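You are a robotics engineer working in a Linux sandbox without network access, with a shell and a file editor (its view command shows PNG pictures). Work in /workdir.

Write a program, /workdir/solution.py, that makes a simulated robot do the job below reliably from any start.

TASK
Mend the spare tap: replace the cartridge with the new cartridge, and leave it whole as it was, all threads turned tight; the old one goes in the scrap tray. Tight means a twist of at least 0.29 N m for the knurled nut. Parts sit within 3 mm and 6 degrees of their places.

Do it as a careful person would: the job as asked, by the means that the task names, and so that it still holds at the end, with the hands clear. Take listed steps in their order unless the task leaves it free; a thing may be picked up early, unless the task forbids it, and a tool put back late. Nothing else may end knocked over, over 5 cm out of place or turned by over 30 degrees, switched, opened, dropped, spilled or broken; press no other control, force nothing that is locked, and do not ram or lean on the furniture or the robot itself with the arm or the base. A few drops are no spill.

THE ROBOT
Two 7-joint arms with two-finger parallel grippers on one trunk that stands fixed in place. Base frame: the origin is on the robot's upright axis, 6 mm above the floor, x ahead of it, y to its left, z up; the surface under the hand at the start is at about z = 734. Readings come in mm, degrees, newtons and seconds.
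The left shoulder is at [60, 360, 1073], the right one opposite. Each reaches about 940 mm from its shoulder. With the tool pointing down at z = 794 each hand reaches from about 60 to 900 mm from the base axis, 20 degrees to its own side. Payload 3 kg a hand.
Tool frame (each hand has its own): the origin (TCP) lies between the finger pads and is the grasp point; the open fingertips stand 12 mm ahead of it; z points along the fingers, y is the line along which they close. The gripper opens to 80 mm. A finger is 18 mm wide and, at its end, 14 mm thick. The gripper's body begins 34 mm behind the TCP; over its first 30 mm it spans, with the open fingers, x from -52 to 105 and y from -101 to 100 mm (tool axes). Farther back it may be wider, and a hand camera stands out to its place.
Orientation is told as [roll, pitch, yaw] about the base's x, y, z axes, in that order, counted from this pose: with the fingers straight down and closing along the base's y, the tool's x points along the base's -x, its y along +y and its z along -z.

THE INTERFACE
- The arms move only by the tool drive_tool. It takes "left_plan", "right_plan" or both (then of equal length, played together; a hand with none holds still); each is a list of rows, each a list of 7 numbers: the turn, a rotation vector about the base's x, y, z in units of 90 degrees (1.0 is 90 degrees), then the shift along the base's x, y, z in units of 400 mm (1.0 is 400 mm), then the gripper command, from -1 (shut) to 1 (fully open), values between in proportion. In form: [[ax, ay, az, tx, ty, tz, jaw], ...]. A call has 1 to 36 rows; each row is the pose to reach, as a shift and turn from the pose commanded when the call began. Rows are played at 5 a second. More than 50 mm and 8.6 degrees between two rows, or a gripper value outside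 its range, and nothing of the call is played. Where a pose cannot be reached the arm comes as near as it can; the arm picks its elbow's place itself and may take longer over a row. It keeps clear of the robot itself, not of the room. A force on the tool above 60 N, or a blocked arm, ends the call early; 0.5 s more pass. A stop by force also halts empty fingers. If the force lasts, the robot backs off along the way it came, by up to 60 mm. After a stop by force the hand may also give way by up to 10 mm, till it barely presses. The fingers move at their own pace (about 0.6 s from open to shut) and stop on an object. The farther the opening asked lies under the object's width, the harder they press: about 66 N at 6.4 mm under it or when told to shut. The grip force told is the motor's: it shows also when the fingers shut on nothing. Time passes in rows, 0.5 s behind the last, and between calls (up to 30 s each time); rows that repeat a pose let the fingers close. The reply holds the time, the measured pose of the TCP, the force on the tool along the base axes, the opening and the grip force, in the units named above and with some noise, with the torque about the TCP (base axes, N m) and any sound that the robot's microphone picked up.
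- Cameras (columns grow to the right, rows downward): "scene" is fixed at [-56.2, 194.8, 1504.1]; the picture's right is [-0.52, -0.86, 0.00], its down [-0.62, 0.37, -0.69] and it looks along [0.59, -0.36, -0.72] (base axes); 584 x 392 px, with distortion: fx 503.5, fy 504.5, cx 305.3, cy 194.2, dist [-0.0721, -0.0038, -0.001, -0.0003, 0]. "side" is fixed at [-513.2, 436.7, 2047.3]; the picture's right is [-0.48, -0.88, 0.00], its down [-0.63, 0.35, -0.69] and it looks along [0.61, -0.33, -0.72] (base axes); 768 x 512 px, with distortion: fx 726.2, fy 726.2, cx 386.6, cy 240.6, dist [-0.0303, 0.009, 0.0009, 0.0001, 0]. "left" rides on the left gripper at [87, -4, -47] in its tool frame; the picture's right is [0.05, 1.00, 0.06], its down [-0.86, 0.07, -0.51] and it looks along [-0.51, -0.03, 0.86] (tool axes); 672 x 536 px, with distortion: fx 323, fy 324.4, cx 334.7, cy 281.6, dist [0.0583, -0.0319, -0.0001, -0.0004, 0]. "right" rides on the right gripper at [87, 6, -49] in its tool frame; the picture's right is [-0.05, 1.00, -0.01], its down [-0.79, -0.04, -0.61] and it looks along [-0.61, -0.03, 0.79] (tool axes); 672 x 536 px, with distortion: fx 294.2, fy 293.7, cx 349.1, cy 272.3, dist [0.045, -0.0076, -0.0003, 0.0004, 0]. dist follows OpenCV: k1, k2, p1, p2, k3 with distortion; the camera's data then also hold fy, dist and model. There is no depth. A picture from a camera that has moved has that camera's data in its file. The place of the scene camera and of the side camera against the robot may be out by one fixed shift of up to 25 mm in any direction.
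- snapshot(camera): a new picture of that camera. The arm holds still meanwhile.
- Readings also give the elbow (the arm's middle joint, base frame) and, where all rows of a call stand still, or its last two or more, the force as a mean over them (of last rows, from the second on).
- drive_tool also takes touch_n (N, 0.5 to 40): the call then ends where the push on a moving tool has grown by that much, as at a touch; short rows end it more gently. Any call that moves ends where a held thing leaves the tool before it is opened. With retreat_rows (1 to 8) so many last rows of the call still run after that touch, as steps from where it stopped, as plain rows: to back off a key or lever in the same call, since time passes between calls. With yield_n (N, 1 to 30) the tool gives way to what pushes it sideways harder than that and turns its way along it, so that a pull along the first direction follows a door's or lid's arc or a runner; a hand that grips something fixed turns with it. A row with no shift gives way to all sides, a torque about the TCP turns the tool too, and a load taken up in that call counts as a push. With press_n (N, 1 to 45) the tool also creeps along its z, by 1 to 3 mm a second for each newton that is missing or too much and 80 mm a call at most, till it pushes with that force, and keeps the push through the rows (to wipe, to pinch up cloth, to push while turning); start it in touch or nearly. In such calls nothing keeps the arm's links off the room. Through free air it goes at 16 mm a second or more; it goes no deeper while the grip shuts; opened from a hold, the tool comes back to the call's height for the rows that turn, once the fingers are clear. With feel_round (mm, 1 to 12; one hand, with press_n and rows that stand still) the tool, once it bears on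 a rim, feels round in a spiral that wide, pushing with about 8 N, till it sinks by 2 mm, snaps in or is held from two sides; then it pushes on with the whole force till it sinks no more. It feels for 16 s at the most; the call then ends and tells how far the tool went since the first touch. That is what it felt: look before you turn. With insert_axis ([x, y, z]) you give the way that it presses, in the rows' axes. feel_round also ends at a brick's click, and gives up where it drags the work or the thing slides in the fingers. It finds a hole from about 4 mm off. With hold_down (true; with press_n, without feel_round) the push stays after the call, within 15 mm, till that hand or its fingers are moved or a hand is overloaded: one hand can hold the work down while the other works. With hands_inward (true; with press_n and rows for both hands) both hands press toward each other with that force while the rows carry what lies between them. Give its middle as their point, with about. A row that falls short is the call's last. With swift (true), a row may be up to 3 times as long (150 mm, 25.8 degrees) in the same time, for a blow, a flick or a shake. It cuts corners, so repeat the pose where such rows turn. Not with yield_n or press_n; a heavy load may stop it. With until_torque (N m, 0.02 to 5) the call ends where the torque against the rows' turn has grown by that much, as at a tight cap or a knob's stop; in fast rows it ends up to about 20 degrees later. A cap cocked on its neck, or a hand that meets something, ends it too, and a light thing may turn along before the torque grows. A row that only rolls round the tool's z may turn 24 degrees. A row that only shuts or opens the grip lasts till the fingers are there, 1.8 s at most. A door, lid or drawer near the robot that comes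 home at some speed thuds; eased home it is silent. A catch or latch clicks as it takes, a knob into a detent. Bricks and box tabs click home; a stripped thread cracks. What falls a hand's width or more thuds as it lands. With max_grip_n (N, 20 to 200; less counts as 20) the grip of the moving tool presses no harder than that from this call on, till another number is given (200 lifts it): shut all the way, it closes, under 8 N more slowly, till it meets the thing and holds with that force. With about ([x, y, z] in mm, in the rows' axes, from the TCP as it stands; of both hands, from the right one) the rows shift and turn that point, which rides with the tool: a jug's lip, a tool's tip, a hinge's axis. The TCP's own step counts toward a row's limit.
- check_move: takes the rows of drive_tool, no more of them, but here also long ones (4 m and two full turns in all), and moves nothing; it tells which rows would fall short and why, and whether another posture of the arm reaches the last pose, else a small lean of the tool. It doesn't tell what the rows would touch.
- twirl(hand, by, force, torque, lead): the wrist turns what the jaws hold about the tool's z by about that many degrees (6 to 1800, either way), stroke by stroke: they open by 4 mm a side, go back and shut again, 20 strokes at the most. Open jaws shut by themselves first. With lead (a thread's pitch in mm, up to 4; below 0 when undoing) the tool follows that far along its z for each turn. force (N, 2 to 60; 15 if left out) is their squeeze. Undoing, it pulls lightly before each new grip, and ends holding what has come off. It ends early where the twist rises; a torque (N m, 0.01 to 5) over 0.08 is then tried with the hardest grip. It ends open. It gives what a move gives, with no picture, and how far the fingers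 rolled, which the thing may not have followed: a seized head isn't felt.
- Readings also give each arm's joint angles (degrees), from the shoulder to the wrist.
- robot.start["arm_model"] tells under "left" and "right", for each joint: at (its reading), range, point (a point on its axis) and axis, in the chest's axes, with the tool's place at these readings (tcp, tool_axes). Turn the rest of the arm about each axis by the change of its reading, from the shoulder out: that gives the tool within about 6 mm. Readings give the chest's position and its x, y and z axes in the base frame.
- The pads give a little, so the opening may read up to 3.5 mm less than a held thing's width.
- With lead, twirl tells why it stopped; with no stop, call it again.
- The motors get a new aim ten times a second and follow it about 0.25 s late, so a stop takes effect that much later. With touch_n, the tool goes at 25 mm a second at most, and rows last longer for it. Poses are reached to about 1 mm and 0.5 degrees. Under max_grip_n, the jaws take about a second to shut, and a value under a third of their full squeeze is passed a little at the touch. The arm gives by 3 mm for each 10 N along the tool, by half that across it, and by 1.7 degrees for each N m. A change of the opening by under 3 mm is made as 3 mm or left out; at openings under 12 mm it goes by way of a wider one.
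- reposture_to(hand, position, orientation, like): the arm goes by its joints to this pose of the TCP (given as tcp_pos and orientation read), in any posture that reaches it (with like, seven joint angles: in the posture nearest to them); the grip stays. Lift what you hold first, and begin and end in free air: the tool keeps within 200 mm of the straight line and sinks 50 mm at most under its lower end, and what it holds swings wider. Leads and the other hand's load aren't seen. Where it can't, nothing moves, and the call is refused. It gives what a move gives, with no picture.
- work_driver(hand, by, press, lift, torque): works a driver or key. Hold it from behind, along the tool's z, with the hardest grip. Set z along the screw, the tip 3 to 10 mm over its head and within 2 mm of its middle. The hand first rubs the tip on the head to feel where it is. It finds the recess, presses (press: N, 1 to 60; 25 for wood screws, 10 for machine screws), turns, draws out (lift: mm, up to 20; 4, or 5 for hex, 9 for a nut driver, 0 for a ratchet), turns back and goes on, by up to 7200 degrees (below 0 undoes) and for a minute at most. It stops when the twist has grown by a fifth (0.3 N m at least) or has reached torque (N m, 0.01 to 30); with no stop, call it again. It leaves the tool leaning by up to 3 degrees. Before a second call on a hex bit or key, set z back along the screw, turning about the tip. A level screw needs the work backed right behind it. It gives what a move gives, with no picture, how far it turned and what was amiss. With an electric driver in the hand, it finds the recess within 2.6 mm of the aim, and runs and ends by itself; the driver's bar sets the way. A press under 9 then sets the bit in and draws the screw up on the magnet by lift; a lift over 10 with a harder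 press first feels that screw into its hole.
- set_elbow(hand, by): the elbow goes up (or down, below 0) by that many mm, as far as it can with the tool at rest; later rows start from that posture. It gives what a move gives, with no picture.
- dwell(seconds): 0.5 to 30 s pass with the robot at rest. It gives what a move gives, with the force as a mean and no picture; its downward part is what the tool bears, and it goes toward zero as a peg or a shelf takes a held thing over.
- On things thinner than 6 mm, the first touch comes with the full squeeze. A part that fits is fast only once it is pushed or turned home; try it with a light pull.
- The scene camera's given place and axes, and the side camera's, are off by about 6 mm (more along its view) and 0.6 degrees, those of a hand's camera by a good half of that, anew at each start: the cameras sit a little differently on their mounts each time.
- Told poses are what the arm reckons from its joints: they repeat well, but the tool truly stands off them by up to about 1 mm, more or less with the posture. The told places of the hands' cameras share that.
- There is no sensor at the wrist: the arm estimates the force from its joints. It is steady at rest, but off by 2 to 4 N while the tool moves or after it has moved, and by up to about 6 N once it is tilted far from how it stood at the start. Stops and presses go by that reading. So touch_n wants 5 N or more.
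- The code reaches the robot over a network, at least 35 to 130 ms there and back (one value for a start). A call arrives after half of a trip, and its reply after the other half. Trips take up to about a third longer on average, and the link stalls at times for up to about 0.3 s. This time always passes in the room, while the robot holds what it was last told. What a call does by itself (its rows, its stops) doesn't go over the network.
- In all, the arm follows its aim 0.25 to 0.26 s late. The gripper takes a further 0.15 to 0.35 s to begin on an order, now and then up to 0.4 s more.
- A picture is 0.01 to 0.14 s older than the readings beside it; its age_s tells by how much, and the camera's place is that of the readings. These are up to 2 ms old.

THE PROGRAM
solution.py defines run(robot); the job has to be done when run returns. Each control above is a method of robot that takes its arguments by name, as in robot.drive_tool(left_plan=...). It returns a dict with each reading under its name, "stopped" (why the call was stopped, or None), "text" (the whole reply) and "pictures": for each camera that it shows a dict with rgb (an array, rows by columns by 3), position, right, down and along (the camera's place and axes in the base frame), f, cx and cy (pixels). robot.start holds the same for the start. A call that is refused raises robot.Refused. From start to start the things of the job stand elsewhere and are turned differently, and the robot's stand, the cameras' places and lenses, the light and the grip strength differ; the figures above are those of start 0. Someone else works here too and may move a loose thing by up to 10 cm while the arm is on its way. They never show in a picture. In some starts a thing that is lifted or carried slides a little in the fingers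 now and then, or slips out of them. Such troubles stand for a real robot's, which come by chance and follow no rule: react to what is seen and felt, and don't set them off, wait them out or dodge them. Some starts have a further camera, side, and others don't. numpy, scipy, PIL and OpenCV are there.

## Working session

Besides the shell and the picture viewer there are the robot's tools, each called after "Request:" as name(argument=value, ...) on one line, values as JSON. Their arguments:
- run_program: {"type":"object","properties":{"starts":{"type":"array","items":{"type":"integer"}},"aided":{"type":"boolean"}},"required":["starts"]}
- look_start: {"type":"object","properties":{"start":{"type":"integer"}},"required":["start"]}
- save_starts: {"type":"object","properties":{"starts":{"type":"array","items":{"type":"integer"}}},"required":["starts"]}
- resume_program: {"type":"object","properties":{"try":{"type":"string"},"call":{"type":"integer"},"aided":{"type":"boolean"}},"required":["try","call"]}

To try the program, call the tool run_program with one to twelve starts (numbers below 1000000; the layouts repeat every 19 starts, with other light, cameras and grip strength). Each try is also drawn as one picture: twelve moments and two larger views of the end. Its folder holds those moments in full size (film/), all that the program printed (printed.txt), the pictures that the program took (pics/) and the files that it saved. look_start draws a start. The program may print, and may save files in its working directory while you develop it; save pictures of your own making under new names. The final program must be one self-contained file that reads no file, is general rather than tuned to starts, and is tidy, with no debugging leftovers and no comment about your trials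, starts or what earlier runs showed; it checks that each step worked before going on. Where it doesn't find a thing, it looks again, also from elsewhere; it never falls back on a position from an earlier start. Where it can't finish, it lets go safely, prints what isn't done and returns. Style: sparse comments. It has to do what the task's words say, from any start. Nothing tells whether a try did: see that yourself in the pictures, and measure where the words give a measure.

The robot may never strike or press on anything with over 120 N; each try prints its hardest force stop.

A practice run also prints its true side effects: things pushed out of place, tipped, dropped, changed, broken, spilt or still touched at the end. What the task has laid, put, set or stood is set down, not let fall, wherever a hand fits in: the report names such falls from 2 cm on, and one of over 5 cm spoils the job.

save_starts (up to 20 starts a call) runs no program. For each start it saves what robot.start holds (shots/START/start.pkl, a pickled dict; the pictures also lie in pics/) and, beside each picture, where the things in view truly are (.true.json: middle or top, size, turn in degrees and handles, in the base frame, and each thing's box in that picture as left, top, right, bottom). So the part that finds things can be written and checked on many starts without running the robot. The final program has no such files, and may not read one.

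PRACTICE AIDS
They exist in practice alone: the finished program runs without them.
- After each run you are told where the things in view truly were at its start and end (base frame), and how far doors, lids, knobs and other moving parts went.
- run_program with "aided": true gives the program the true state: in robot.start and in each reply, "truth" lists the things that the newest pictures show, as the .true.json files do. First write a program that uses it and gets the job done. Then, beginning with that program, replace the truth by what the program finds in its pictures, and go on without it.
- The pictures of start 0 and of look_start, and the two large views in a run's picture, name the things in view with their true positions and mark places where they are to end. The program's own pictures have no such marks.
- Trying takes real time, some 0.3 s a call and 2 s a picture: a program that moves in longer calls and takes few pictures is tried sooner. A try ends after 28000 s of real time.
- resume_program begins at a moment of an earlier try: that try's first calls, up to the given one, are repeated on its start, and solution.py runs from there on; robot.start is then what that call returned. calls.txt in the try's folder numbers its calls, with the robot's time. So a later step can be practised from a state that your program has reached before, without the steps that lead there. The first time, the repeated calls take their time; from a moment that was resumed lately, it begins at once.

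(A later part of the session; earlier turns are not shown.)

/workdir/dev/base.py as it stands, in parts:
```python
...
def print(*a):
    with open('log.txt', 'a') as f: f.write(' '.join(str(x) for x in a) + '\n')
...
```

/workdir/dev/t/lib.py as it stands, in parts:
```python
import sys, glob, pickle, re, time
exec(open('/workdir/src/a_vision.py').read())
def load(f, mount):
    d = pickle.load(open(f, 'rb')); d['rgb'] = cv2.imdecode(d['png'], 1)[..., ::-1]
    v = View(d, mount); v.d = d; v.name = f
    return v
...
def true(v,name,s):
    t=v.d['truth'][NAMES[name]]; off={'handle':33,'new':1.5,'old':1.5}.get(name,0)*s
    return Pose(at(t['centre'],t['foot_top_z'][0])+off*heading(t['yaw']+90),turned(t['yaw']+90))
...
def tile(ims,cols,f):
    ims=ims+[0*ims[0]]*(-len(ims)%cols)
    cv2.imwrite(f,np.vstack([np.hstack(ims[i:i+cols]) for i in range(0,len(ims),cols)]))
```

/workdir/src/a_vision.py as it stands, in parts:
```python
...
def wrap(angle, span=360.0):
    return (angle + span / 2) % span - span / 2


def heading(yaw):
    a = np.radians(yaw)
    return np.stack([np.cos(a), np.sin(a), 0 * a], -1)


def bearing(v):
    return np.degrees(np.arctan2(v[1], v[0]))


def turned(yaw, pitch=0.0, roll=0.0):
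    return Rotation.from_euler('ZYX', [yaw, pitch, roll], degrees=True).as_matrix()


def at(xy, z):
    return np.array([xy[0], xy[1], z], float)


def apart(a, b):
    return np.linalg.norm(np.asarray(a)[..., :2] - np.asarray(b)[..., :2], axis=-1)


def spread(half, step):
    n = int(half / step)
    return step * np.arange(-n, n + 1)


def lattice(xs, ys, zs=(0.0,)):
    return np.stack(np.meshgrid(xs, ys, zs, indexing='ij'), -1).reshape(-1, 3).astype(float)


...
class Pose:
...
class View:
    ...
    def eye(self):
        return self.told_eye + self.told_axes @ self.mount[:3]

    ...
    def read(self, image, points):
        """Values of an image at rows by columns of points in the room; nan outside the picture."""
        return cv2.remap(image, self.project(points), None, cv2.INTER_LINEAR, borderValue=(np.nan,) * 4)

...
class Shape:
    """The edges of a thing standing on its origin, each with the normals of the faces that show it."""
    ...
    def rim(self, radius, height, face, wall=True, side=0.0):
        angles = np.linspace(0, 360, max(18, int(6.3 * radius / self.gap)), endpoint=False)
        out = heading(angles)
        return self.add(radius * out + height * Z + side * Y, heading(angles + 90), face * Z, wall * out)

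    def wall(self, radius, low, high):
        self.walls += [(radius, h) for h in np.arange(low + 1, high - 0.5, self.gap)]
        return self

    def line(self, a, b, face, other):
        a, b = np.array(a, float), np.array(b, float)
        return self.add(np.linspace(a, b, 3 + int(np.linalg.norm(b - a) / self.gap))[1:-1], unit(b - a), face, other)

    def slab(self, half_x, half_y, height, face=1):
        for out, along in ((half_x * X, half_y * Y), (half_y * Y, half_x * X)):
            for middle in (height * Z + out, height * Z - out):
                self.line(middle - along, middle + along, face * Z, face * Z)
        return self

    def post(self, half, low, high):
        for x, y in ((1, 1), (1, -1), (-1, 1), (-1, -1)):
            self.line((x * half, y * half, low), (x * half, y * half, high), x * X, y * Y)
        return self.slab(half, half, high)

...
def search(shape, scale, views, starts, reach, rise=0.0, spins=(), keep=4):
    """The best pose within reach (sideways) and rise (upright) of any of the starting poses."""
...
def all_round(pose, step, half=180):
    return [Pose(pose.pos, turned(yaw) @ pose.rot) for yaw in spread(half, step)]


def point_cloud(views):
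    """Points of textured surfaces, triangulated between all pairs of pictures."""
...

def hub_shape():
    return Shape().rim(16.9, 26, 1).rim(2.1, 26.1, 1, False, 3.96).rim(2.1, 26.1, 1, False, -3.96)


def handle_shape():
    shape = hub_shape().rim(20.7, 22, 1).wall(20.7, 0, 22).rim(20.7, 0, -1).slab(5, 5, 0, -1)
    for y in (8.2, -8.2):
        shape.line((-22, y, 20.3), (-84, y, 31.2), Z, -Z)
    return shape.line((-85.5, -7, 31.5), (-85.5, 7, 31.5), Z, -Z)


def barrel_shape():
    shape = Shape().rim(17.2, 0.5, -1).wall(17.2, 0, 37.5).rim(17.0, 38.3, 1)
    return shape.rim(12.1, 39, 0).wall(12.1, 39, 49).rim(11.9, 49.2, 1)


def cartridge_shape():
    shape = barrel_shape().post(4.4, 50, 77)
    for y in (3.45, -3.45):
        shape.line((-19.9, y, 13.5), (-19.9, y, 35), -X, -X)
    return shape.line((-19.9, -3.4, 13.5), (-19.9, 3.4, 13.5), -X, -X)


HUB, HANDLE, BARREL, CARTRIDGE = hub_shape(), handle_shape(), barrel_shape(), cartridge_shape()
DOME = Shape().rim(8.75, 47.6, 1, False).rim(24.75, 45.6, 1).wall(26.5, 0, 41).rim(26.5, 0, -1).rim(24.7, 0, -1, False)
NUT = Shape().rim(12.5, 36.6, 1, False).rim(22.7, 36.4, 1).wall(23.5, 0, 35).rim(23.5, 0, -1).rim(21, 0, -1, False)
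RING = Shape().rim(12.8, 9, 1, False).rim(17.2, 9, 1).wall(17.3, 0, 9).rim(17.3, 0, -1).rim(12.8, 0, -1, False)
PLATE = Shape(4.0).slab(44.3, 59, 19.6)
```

```bash
cd /workdir && python3 - <<'EOF'
s=open('src/a_vision.py').read()
i=s.index('def hub_shape')
s=s[:i]+'''def hub_shape():
    return Shape().rim(16.85, 26, 1).rim(2.1, 26.1, 1, False, 3.96).rim(2.1, 26.1, 1, False, -3.96)


def handle_shape():
    shape = hub_shape().rim(20.7, 22, 1).wall(20.7, 0, 22).slab(5, 5, 0, -1)
    for half, root, tip in ((6.5, 23.7, 32.2), (7.75, 22.4, 30.8)):
        shape.line((-24, half, root), (-82, half, tip), Z, -Z).line((-24, -half, root), (-82, -half, tip), Z, -Z)
    return shape.line((-85.5, -6, 31.5), (-85.5, 6, 31.5), Z, -Z)


def barrel_shape():
    shape = Shape().rim(17.2, 0.5, -1).wall(17.2, 0, 37.5).rim(17.1, 38, 1)
    return shape.rim(11.9, 39, 0).wall(11.8, 39, 49).rim(11.7, 49.3, 1)


def cartridge_shape():
    shape = barrel_shape().post(4.25, 50, 77)
    for y in (3.45, -3.45):
        shape.line((-19.9, y, 13.5), (-19.9, y, 35), -X, -X)
    return shape.line((-19.9, -3.4, 13.5), (-19.9, 3.4, 13.5), -X, -X)


def cup_shape(hole, height, brim, brim_height, radius, bore):
    shape = Shape().rim(hole, height, 1, False).rim(brim, brim_height, 1).wall(radius, 0, 0.92 * brim_height)
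    return shape.rim(radius, 0, -1).rim(bore, 0, -1, False)


@dataclass(eq=False)
class Part:
    name: str
    seat: float  # height of its foot over the table when it is fitted
    height: float
    radius: float
    width: float  # between the jaws
    grip: float  # height of the grasp over its foot
    shape: Shape
    core: Shape = None  # the nearly round piece of a part that goes on one way only
    squeeze: float = 200.0
    push: float = 7.0


HANDLE = Part('handle', 128.5, 26, 20.7, 40.25, 18, handle_shape(), hub_shape(), push=10)
DOME = Part('dome', 79.6, 48, 26.5, 52.2, 37, cup_shape(8.75, 48, 24.75, 45.9, 26.5, 24.7), push=10)
NUT = Part('nut', 82.4, 36.3, 23.5, 47, 29, cup_shape(12.4, 36.3, 22.5, 36.2, 23.5, 21), push=8)
RING = Part('ring', 106, 8.7, 17.3, 33.6, 0, cup_shape(13.1, 8.7, 17.3, 8.7, 17.3, 13.1), squeeze=30)
OLD = Part('old cartridge', 67.5, 77, 17.2, 9, 66, cartridge_shape(), barrel_shape(), push=22)
NEW = Part('new cartridge', 67.5, 77, 17.2, 9, 66, cartridge_shape(), barrel_shape(), push=22)
PLATE = Shape(4.0).slab(44.3, 59, 19.1)
PLATE_TOP, NECK_TOP, STEM_TOP, HUB_TOP = 19.1, 92.0, 144.5, 154.5
PITCH = 1.5


class Chart:
    """The tones that some pictures show on a level square, as maps of the same grid."""
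    CELL = 3.0

    def __init__(self, views, middle, half):
        cells = spread(half, self.CELL)
        self.points = (middle + lattice(cells, cells)).reshape(len(cells), len(cells), 3)
        self.tones = np.ma.masked_invalid([view.read(view.tone, self.points) for view in views])

    def tint(self, weights, neutral):
        return np.ma.median((self.tones - neutral).dot(np.array(weights, float)), 0).filled(0).astype(np.float32)

    def blobs(self, tint, radius, count):
        """The middles of the patches of about that radius that stand out most from their surroundings."""
        inner, outer = (cv2.GaussianBlur(tint, (0, 0), k * radius / self.CELL) for k in (0.6, 1.2))
        strength = inner - outer
        peaks = (strength == cv2.dilate(strength, np.ones((9, 9)))) & (strength > 0.01)
        return self.points[peaks][np.argsort(-strength[peaks])[:count]]


def table_height(cloud):
    levels = cloud[(cloud[:, 2] > 640) & (cloud[:, 2] < 840), 2]
    if len(levels) < 20:
        return None
    busiest = levels[(abs(levels - levels[:, None]) < 3).sum(1).argmax()]
    return np.median(levels[abs(levels - busiest) < 5])


def likely_plates(views, middle):
    """Poses and scales that the tap's wooden plate may have, the likeliest first."""
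    chart = Chart(views, middle + PLATE_TOP * Z, 480)
    warmth = chart.tint((0, 1, -1), np.ma.median(chart.tones.reshape(-1, 3), 0))
    found = []
    for spot in chart.blobs(warmth, 55, 7):
        starts = all_round(Pose(at(spot, middle[2]), np.eye(3)), 4, 90)
        fits = [(search(PLATE, scale, views, starts, 20, spins=[Z], keep=1), scale) for scale in 1 + spread(0.11, 0.05)]
        found.append(max(fits, key=lambda fit: fit[0].score))
    return sorted(found, key=lambda fit: -fit[0].score)


def mat_round(views, tap, scale):
    """The mat's tone, its bare points, and how far each lies from anything that isn't mat."""
    chart = Chart(views, tap.pos, 320)
    beyond = (abs((chart.points - tap.pos) @ tap.rot)[..., :2] / scale - (45, 59)).max(-1)
    border = (beyond > 15) & (beyond < 70)
    usual = np.ma.median(chart.tones[:, border], 1)
    off = chart.tones - usual[:, None, None]
    alike = (off[..., 0] > -0.5) & (off[..., 0] < 0.25) & (np.ma.hypot(off[..., 1], off[..., 2]) < 0.09)
    bare = (alike.mean(0).filled(0) > 0.45).astype(np.uint8)
    bare = cv2.morphologyEx(cv2.medianBlur(bare, 3), cv2.MORPH_OPEN, np.ones((7, 7)))
    labels = cv2.connectedComponents(bare)[1]
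    bare &= np.isin(labels, labels[border & (beyond < 40)])
    room = chart.CELL * cv2.distanceTransform(bare, cv2.DIST_L2, 5)
    return np.ma.median(usual, 0).filled(0), chart.points[::3, ::3].reshape(-1, 3), room[::3, ::3].ravel()


def see_tray(views, middle, half, neutral):
    """The pose of the red scrap tray, or None."""
    chart = Chart(views, middle + 15 * Z, half)
    red = np.minimum(chart.tint((0, 1, 0), neutral), 0.2 + chart.tint((0, 1, -1), neutral))
    level = cv2.medianBlur(cv2.blur(red, (9, 9)), 5).max()
    patch = cv2.morphologyEx((red > max(0.68 * level, 0.5)).astype(np.uint8), cv2.MORPH_OPEN, np.ones((3, 3)))
    outlines = cv2.findContours(patch, cv2.RETR_EXTERNAL, cv2.CHAIN_APPROX_SIMPLE)[0]
    for outline in sorted(outlines, key=cv2.contourArea, reverse=True):
        xy, sides, yaw = cv2.minAreaRect(chart.points[outline[:, 0, 1], outline[:, 0, 0], :2].astype(np.float32))
        if 75 < min(sides) and max(sides) < 125:
            return Pose(at(xy, middle[2]), turned(yaw))
    return None


def blue_spots(views, middle, neutral):
    chart = Chart(views, middle + 25 * Z, 420)
    blue = np.sort((chart.tones - neutral).dot(np.array([0, -1.0, 1])).filled(0), 0)
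    return chart.blobs(blue[-(len(views) + 1) // 2:].mean(0).clip(0, None), 20, 4)


def see_rib(view, pos, scale):
    """The yaw of an upright new cartridge, if its pale rib shows between blue flanks."""
    yaws = bearing(pos - view.eye) + spread(56, 2)

    def blue(turn, radius):
        points = pos + scale * (np.arange(19, 31)[:, None] * Z - radius * heading(yaws + turn)[:, None])
        return np.nan_to_num(view.read(view.tone, points) @ (0, -1, 1)).mean(1)

    flanks = np.minimum(blue(-30, 17.2), blue(30, 17.2))
    contrast = flanks - np.mean([blue(turn, 19.9) for turn in (-7, 0, 7)], 0)
    return yaws[contrast.argmax()] if contrast.max() > 0.45 else None
'''
open('src/a_vision.py','w').write(s)
EOF
cat > dev/t/survey.py <<'EOF'
exec(open('dev/t/lib.py').read())
ims=[]
for R in sorted(glob.glob('runs/012_start*')+['runs/011_start3']):
    m,ax,top,s,yaw=pickle.load(open(R+'/cal.pk','rb')); z0=top-154.5*s; t0=time.time()
    m0=np.zeros(6); V=[load(f,m0) for f in sorted(glob.glob(f'{R}/*_survey.pkl'))]
    z=table_height(point_cloud(V)); P=likely_plates(V,np.array([550,60,z])); t1=time.time()
    m0[:]=m; C=[load(f,m0) for f in sorted(glob.glob(f'{R}/*_cal.pkl'))]; V+=[C[0],C[3],C[4]]
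    tap=Pose(at(ax,z0),turned(yaw)); tone,pts,room=mat_round(V,tap,s)
    tr=see_tray(V,tap.pos,400,tone); T=C[-1].d['truth']
    B=blue_spots(V,tap.pos,tone); F=[search(NEW.core,s,V,[Pose(at(b,z0),np.eye(3))],20) for b in B]
    e=[]
    for f in sorted(glob.glob(f'{R}/*_tray_*.pkl')):
        v=load(f,m); q=see_tray([v],tr.pos,200,tone); e.append(q and round(float(apart(q.pos,v.d['truth']['scrap tray']['centre']))))
    rb=[]
    for v in V+[load(f,m) for f in sorted(glob.glob(f'{R}/*_new_[fn]*.pkl'))]:
        if 'new cartridge' not in v.d['truth']: continue
        t=true(v,'new',s); y=see_rib(v,F[0].pos,s); a=abs(wrap(t.yaw-bearing(t.pos-v.eye)))
        if y is not None or a<50: rb.append(f"{a:.0f}:{'-' if y is None else round(wrap(y-t.yaw))}")
    print(R[14:],f"z{z-z0:.1f}",[f"{p.score:.2f}/{apart(p.pos,ax):.0f}" for p,k in P[:3]],f"{t1-t0:.0f}s tray",round(float(apart(tr.pos,T['scrap tray']['centre']))),e,'new',[f"{p.score:.2f}/{apart(p.pos,true(C[-1],'new',s).pos):.0f}" for p in F[:2]],*rb)
    n=int(len(room)**.5); im=cv2.applyColorMap(np.uint8(np.clip(room.reshape(n,n)*3,0,255)),cv2.COLORMAP_TURBO); im[room.reshape(n,n)==0]=0; ims.append(cv2.resize(im[::-1,::-1],(216,216),interpolation=0))
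tile(ims,7,'my/m1.png')
EOF
python3 dev/t/survey.py
```

```text
3 z3.1 ['0.52/132', '0.27/15', '0.22/272'] 6s tray 2 [3, 9, None] new ['0.30/1', '0.07/356']
1 z-3.9 ['0.48/5', '0.45/134', '0.24/339'] 6s tray 2 [2, 4, 3] new ['0.29/1', '0.06/425'] 41:- 43:- 20:- 3:0 3:-2
10 z-0.6 ['0.55/127', '0.40/3', '0.38/267'] 5s tray 1 [2, 8, None] new ['0.26/2', '0.07/515'] 0:-3 0:-1
11 z5.5 ['0.49/187', '0.36/7', '0.34/409'] 5s tray 2 [5, None, None] new ['0.48/1', '0.07/496'] 5:-3 47:- 153:151 3:-1 3:-3
12 z4.2 ['0.44/5', '0.36/158', '0.22/345'] 9s tray 1 [None, None, None] new ['0.38/1', '0.04/166'] 0:0 1:0
13 z-3.6 ['0.49/136', '0.45/1', '0.26/327'] 6s tray 4 [3, None, None] new ['0.47/1', '0.09/372'] 88:-33 104:59 1:-2 1:-2
2 z-2.1 ['0.45/155', '0.28/5', '0.27/433'] 5s tray 5 [2, 3, None] new ['0.34/1', '0.07/338'] 146:97 2:0 2:1
4 z-2.3 ['0.44/183', '0.39/5', '0.23/276'] 8s tray 2 [None, 8, None] new ['0.29/1', '0.07/425'] 1:0 1:-1
5 z2.6 ['0.41/159', '0.28/7', '0.25/412'] 6s tray 4 [3, 2, 4] new ['0.31/1', '0.06/433'] 33:- 41:- 0:-
6 z-1.0 ['0.32/21', '0.31/162', '0.19/594'] 7s tray 7 [7, 9, None] new ['0.46/1', '0.06/460'] 38:- 7:0 124:-180 140:164 0:0 1:0
7 z0.3 ['0.47/3', '0.44/122', '0.36/286'] 7s tray 4 [4, None, None] new ['0.40/0', '0.08/296'] 21:- 7:- 30:- 2:0 38:- 31:- 3:1 3:-1
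8 z2.7 ['0.39/128', '0.34/282', '0.26/17'] 6s tray 3 [] new ['0.35/1', '0.08/465'] 33:- 3:-1 18:-2 42:- 112:59
9 z3.0 ['0.45/154', '0.45/1', '0.28/252'] 4s tray 3 [2, 3, None] new ['0.23/1', '0.07/287'] 39:- 32:-89 2:58 5:51 5:51
```

View /workdir/my/m1.png

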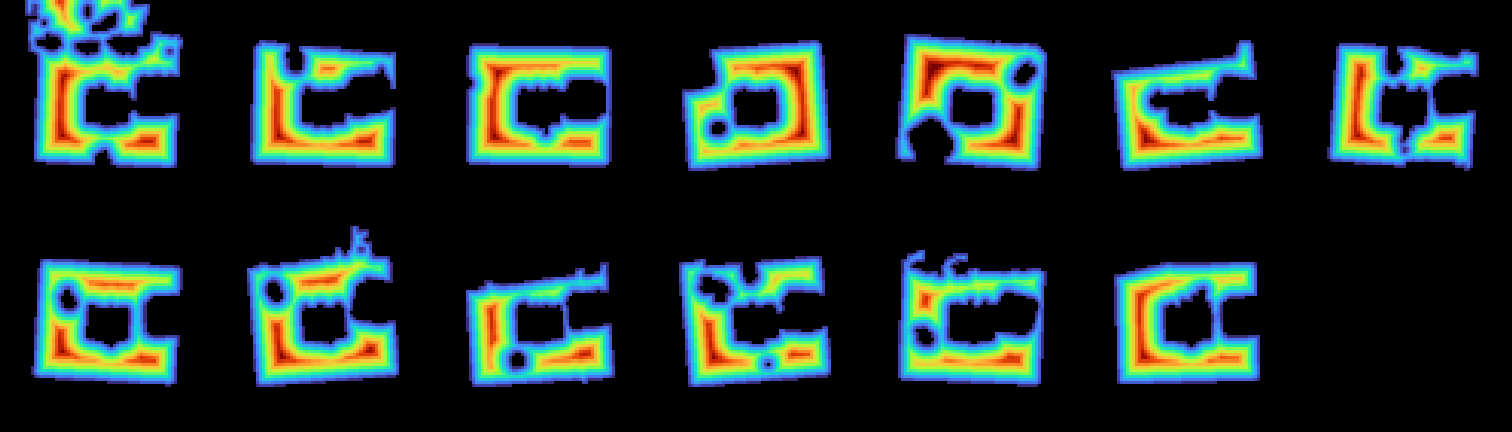

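```bash
cd /workdir && python3 - <<'EOF'
s=open('src/a_vision.py').read()
i=s.index('def likely_plates'); j=s.index('def mat_round')
s=s[:i]+'''def likely_handles(views, middle):
    """Poses that the handle may have over a wooden plate, the likeliest first."""
    chart = Chart(views, middle + PLATE_TOP * Z, 480)
    warmth = chart.tint((0, 1, -1), np.ma.median(chart.tones.reshape(-1, 3), 0))
    starts = [Pose(at(spot, middle[2] + HANDLE.seat), np.eye(3)) for spot in chart.blobs(warmth.clip(-0.1, 0.5), 55, 8)]
    return sorted((search(HANDLE.core, 1, views, [start], 40, 18) for start in starts), key=lambda pose: -pose.score)


'''+s[j:]
i=s.index('def see_tray'); j=s.index('def blue_spots')
s=s[:i]+'''def see_tray(views, middle, half, neutral):
    """The pose of the red scrap tray, or None."""
    chart = Chart(views, middle + TRAY_TOP / 2 * Z, half)
    red = np.minimum(chart.tint((0, 1, 0), neutral), 0.2 + chart.tint((0, 1, -1), neutral))
    for spot in chart.blobs(np.clip(red - 0.5, 0, 0.4), 50, 2):
        starts = all_round(Pose(at(spot, middle[2]), np.eye(3)), 3, 45)
        pose = max((search(TRAY, scale, views, starts, 20, spins=[Z], keep=2) for scale in 1 + spread(0.05, 0.025)),
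                   key=lambda pose: pose.score)
        inside = abs((chart.points - pose.pos) @ pose.rot)[..., :2].max(-1) < 42
        if pose.score > 0.15 and (red[inside] > 0.55).mean() > 0.55:
            return pose
    return None


'''+s[j:]
i=s.index('def see_rib')
s=s[:i]+'''def rib_contrast(view, pose, scale, neutral):
    """How much of the blue of the new cartridge's barrel is missing where the pose puts the rib."""
    def blue(turn, radius):
        points = scale * (np.arange(19, 31)[:, None] * Z - radius * heading(turn)) @ pose.rot.T
        return np.nan_to_num((view.read(view.tone, pose.pos + points[None]) - neutral) @ (0, -1, 1)).mean()

    flanks = min(blue(-35, 17.2), blue(35, 17.2))
    return (flanks - blue(0, 19.9)) / max(flanks, 0.3)
'''
s=s.replace("PLATE_TOP, NECK_TOP, STEM_TOP, HUB_TOP = 19.1, 92.0, 144.5, 154.5","TRAY = Shape(3.0).slab(47.5, 47.5, 23.5)\nPLATE_TOP, NECK_TOP, STEM_TOP, HUB_TOP = 19.1, 92.0, 144.5, 154.5\nTRAY_FLOOR, TRAY_TOP = 3.5, 24.0")
open('src/a_vision.py','w').write(s)
EOF
cat > dev/t/survey.py <<'EOF'
exec(open('dev/t/lib.py').read())
for R in sorted(glob.glob('runs/012_start*')+['runs/011_start3']):
    m,ax,top,s,yaw=pickle.load(open(R+'/cal.pk','rb')); z0=top-154.5*s; t0=time.time()
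    m0=np.zeros(6); V=[load(f,m0) for f in sorted(glob.glob(f'{R}/*_survey.pkl'))]
    z=table_height(point_cloud(V)); P=likely_handles(V,np.array([550,60,z])); t1=time.time()
    m0[:]=m; C=[load(f,m0) for f in sorted(glob.glob(f'{R}/*_cal.pkl'))]; V+=[C[0],C[3],C[4]]
    tap=Pose(at(ax,z0),turned(yaw)); tone,pts,room=mat_round(V,tap,s)
    tr=see_tray(V,tap.pos,400,tone); T=C[-1].d['truth']
    e=[f"{tr.score:.2f}/{apart(tr.pos,T['scrap tray']['centre']):.0f}"]
    for f in sorted(glob.glob(f'{R}/*_tray_*.pkl')):
        v=load(f,m); q=see_tray([v],tr.pos,200,tone); e.append(q and f"{q.score:.2f}/{apart(q.pos,v.d['truth']['scrap tray']['centre']):.0f}")
    rb=[]
    for v in [load(f,m) for f in sorted(glob.glob(f'{R}/*_new_[fh]*.pkl'))]:
        t=true(v,'new',s); t=search(NEW.shape,s,[v],[t],3,2,[Z])
        rb.append(f"{rib_contrast(v,t,s,tone):.2f}")
        if 'far' in v.name: rb.append(f"mv{apart(t.pos,true(C[-1],'new',s).pos):.0f}")
    print(R[14:],f"z{z-z0:.1f}",*[f"{p.score:.2f}/{apart(p.pos,ax):.0f}" for p in P[:3]],f"{t1-t0:.0f}s tray",*e,'rib',*rb)
EOF
python3 dev/t/survey.py; grep -n "new cartridge" runs/012_start9/log.txt | cut -c1-250 | head -4
```

```text
3 z3.1 0.46/4 0.15/225 0.12/110 5s tray 0.53/2 0.52/5 0.36/7 None rib 0.73 mv0 1.07
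1 z-3.9 0.28/5 0.21/437 0.11/159 9s tray 0.54/2 0.58/2 0.50/0 0.55/1 rib 0.91 mv1 0.98
10 z-0.6 0.44/3 0.19/281 0.17/366 6s tray 0.61/1 0.70/1 0.62/1 0.77/1 rib 1.73 mv0 1.02
11 z5.5 0.54/4 0.15/143 0.13/374 4s tray 0.46/2 0.57/1 None None rib 0.98 mv2 0.97
12 z4.2 0.32/4 0.14/269 0.11/118 16s tray 0.38/2 None None None rib 1.08 mv1 0.92
13 z-3.6 0.41/2 0.21/415 0.15/125 8s tray 0.54/3 0.56/2 0.55/1 0.59/1 rib 1.06 mv1 1.01
2 z-2.1 0.43/4 0.14/198 0.13/447 6s tray 0.61/2 0.57/1 0.48/1 0.57/2 rib 1.02 mv1 0.88
4 z-2.3 0.44/6 0.18/149 0.15/393 12s tray 0.53/3 0.73/1 0.61/1 0.73/2 rib 1.12 mv1 1.02
5 z2.6 0.45/2 0.13/180 0.10/470 7s tray 0.54/1 0.57/1 0.51/1 0.62/1 rib 0.46 mv1 1.10
6 z-1.0 0.40/5 0.14/288 0.11/205 12s tray 0.48/1 0.65/1 None None rib 1.01 mv1 0.96
7 z0.3 0.56/3 0.18/206 0.15/391 11s tray 0.64/1 0.63/1 0.51/1 None rib 1.05 mv0 0.98
8 z2.7 0.15/253 0.13/128 0.13/94 7s tray 0.58/1 rib
9 z3.0 0.34/3 0.19/241 0.19/193 5s tray 0.49/2 0.56/1 0.54/2 0.62/2 rib 0.62 mv1 0.99
158:154 l  t=254.4 p=[617.7, 55.1, 807.4] e=[0.0, 0.5, -0.3] o=[0.0, 0.1, -64.1] F=[0.7, 1.9, 0.1] Tz=0.05 w=9.6 g=31 new cartridge:[617, 57, 778] y-154 t0
160:156 l lift t=255.9 p=[617.1, 54.8, 932.6] e=[-0.6, 0.2, 0.3] o=[0.0, 0.2, -64.1] F=[0.4, 2.2, -3.5] Tz=0.06 w=9.6 g=31 new cartridge:[617, 56, 903] y-154 t0
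161:157 l carry t=258.4 p=[550.5, 84.0, 931.6] e=[-0.5, 0.0, -0.7] o=[0.2, 0.0, 0.7] F=[0.7, 1.9, -3.3] Tz=-0.24 w=9.6 g=31 new cartridge:[549, 84, 902] y-89 t0
162:158 l  t=259.6 p=[550.9, 83.6, 913.4] e=[-0.1, -0.4, 0.1] o=[0.1, 0.0, 1.1] F=[-0.6, 0.5, -0.2] Tz=0.03 w=9.6 g=31 new cartridge:[549, 84, 884] y-89 t0
```

```bash
cd /workdir && cat > dev/t/red.py <<'EOF'
exec(open('dev/t/lib.py').read())
for R in sorted(glob.glob('runs/012_start*')+['runs/011_start3']):
    m,ax,top,s,yaw=pickle.load(open(R+'/cal.pk','rb')); z0=top-154.5*s
    V=[load(f,m) for f in sorted(glob.glob(f'{R}/*_survey.pkl'))]; C=load(sorted(glob.glob(f'{R}/*_cal.pkl'))[-1],m)
    tap=Pose(at(ax,z0),turned(yaw)); tone,pts,room=mat_round(V,tap,s); T=C.d['truth']
    out=[]
    for v in V[1:2]+[load(f,m) for f in sorted(glob.glob(f'{R}/*_tray_[fd]*.pkl'))]:
        t=(v.read(v.tone,at(T['scrap tray']['centre'],z0+12)+lattice(spread(36,3),spread(36,3))[None])-tone)[0]
        out.append(np.nanpercentile(t[:,1],[20,50,80]).round(2))
    g=lambda p:np.nanmedian((V[1].read(V[1].tone,(tap.pos+(np.array(p)+lattice(spread(9,3),spread(9,3)))@tap.rot.T)[None])-tone)[0],0).round(2)
    print(R[14:],*out,'b',np.nanmedian(t[:,2]).round(2),'plate',g((0,45,19)),'wood',g((50,260,0)))
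EOF
python3 dev/t/red.py
```

```text
3 [0.79 0.87 0.91] [0.63 0.67 0.73] [0.26 0.54 0.69] b 0.11 plate [-0.06  0.23 -0.31] wood [-0.05  0.21 -0.37]
1 [1.08 1.18 1.24] [0.92 0.98 1.01] [0.24 0.8  1.02] b 0.24 plate [ 0.07  0.25 -0.29] wood [-0.03  0.25 -0.1 ]
10 [0.93 1.02 1.14] [0.68 0.73 0.85] [0.33 0.59 0.87] b 0.1 plate [-0.09  0.28 -0.17] wood [-0.02  0.28 -0.1 ]
11 [0.79 0.9  1.02] [0.62 0.69 0.74] [0.23 0.47 0.76] b 0.06 plate [-0.16  0.29 -0.24] wood [-0.07  0.26 -0.05]
12 [0.55 0.61 0.7 ] [0.52 0.55 0.61] [0.24 0.38 0.79] b -0.03 plate [-0.06  0.18 -0.32] wood [-0.06  0.22 -0.21]
13 [0.79 0.88 0.93] [0.64 0.68 0.76] [0.29 0.59 0.76] b 0.08 plate [ 0.01  0.19 -0.29] wood [ 0.01  0.32 -0.06]
2 [0.77 0.83 0.89] [0.64 0.71 0.75] [0.19 0.56 0.74] b -0.24 plate [ 0.21  0.26 -0.41] wood [ 0.57  0.1  -0.07]
4 [0.99 1.13 1.18] [0.81 0.89 1.  ] [0.32 0.74 0.98] b 0.06 plate [ 0.01  0.24 -0.43] wood [-0.06  0.26 -0.13]
5 [0.79 0.88 0.92] [0.64 0.7  0.78] [0.26 0.63 0.78] b 0.13 plate [ 0.03  0.29 -0.14] wood [ 0.05  0.22 -0.14]
6 [0.66 0.74 0.8 ] [0.6  0.64 0.71] [0.23 0.48 0.75] b -0.02 plate [ 0.02  0.27 -0.34] wood [ 0.06  0.29 -0.23]
7 [0.67 0.75 0.82] [0.6  0.64 0.68] [0.24 0.53 0.7 ] b -0.03 plate [-0.11  0.3  -0.23] wood [-0.03  0.23 -0.19]
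8 [1.02 1.09 1.14] b -0.11 plate [-0.02  0.27 -0.3 ] wood [ 0.02  0.23 -0.34]
9 [0.92 0.98 1.02] [0.74 0.82 0.86] [0.25 0.68 0.81] b 0.17 plate [ 0.15  0.31 -0.37] wood [-0.06  0.18 -0.37]
```

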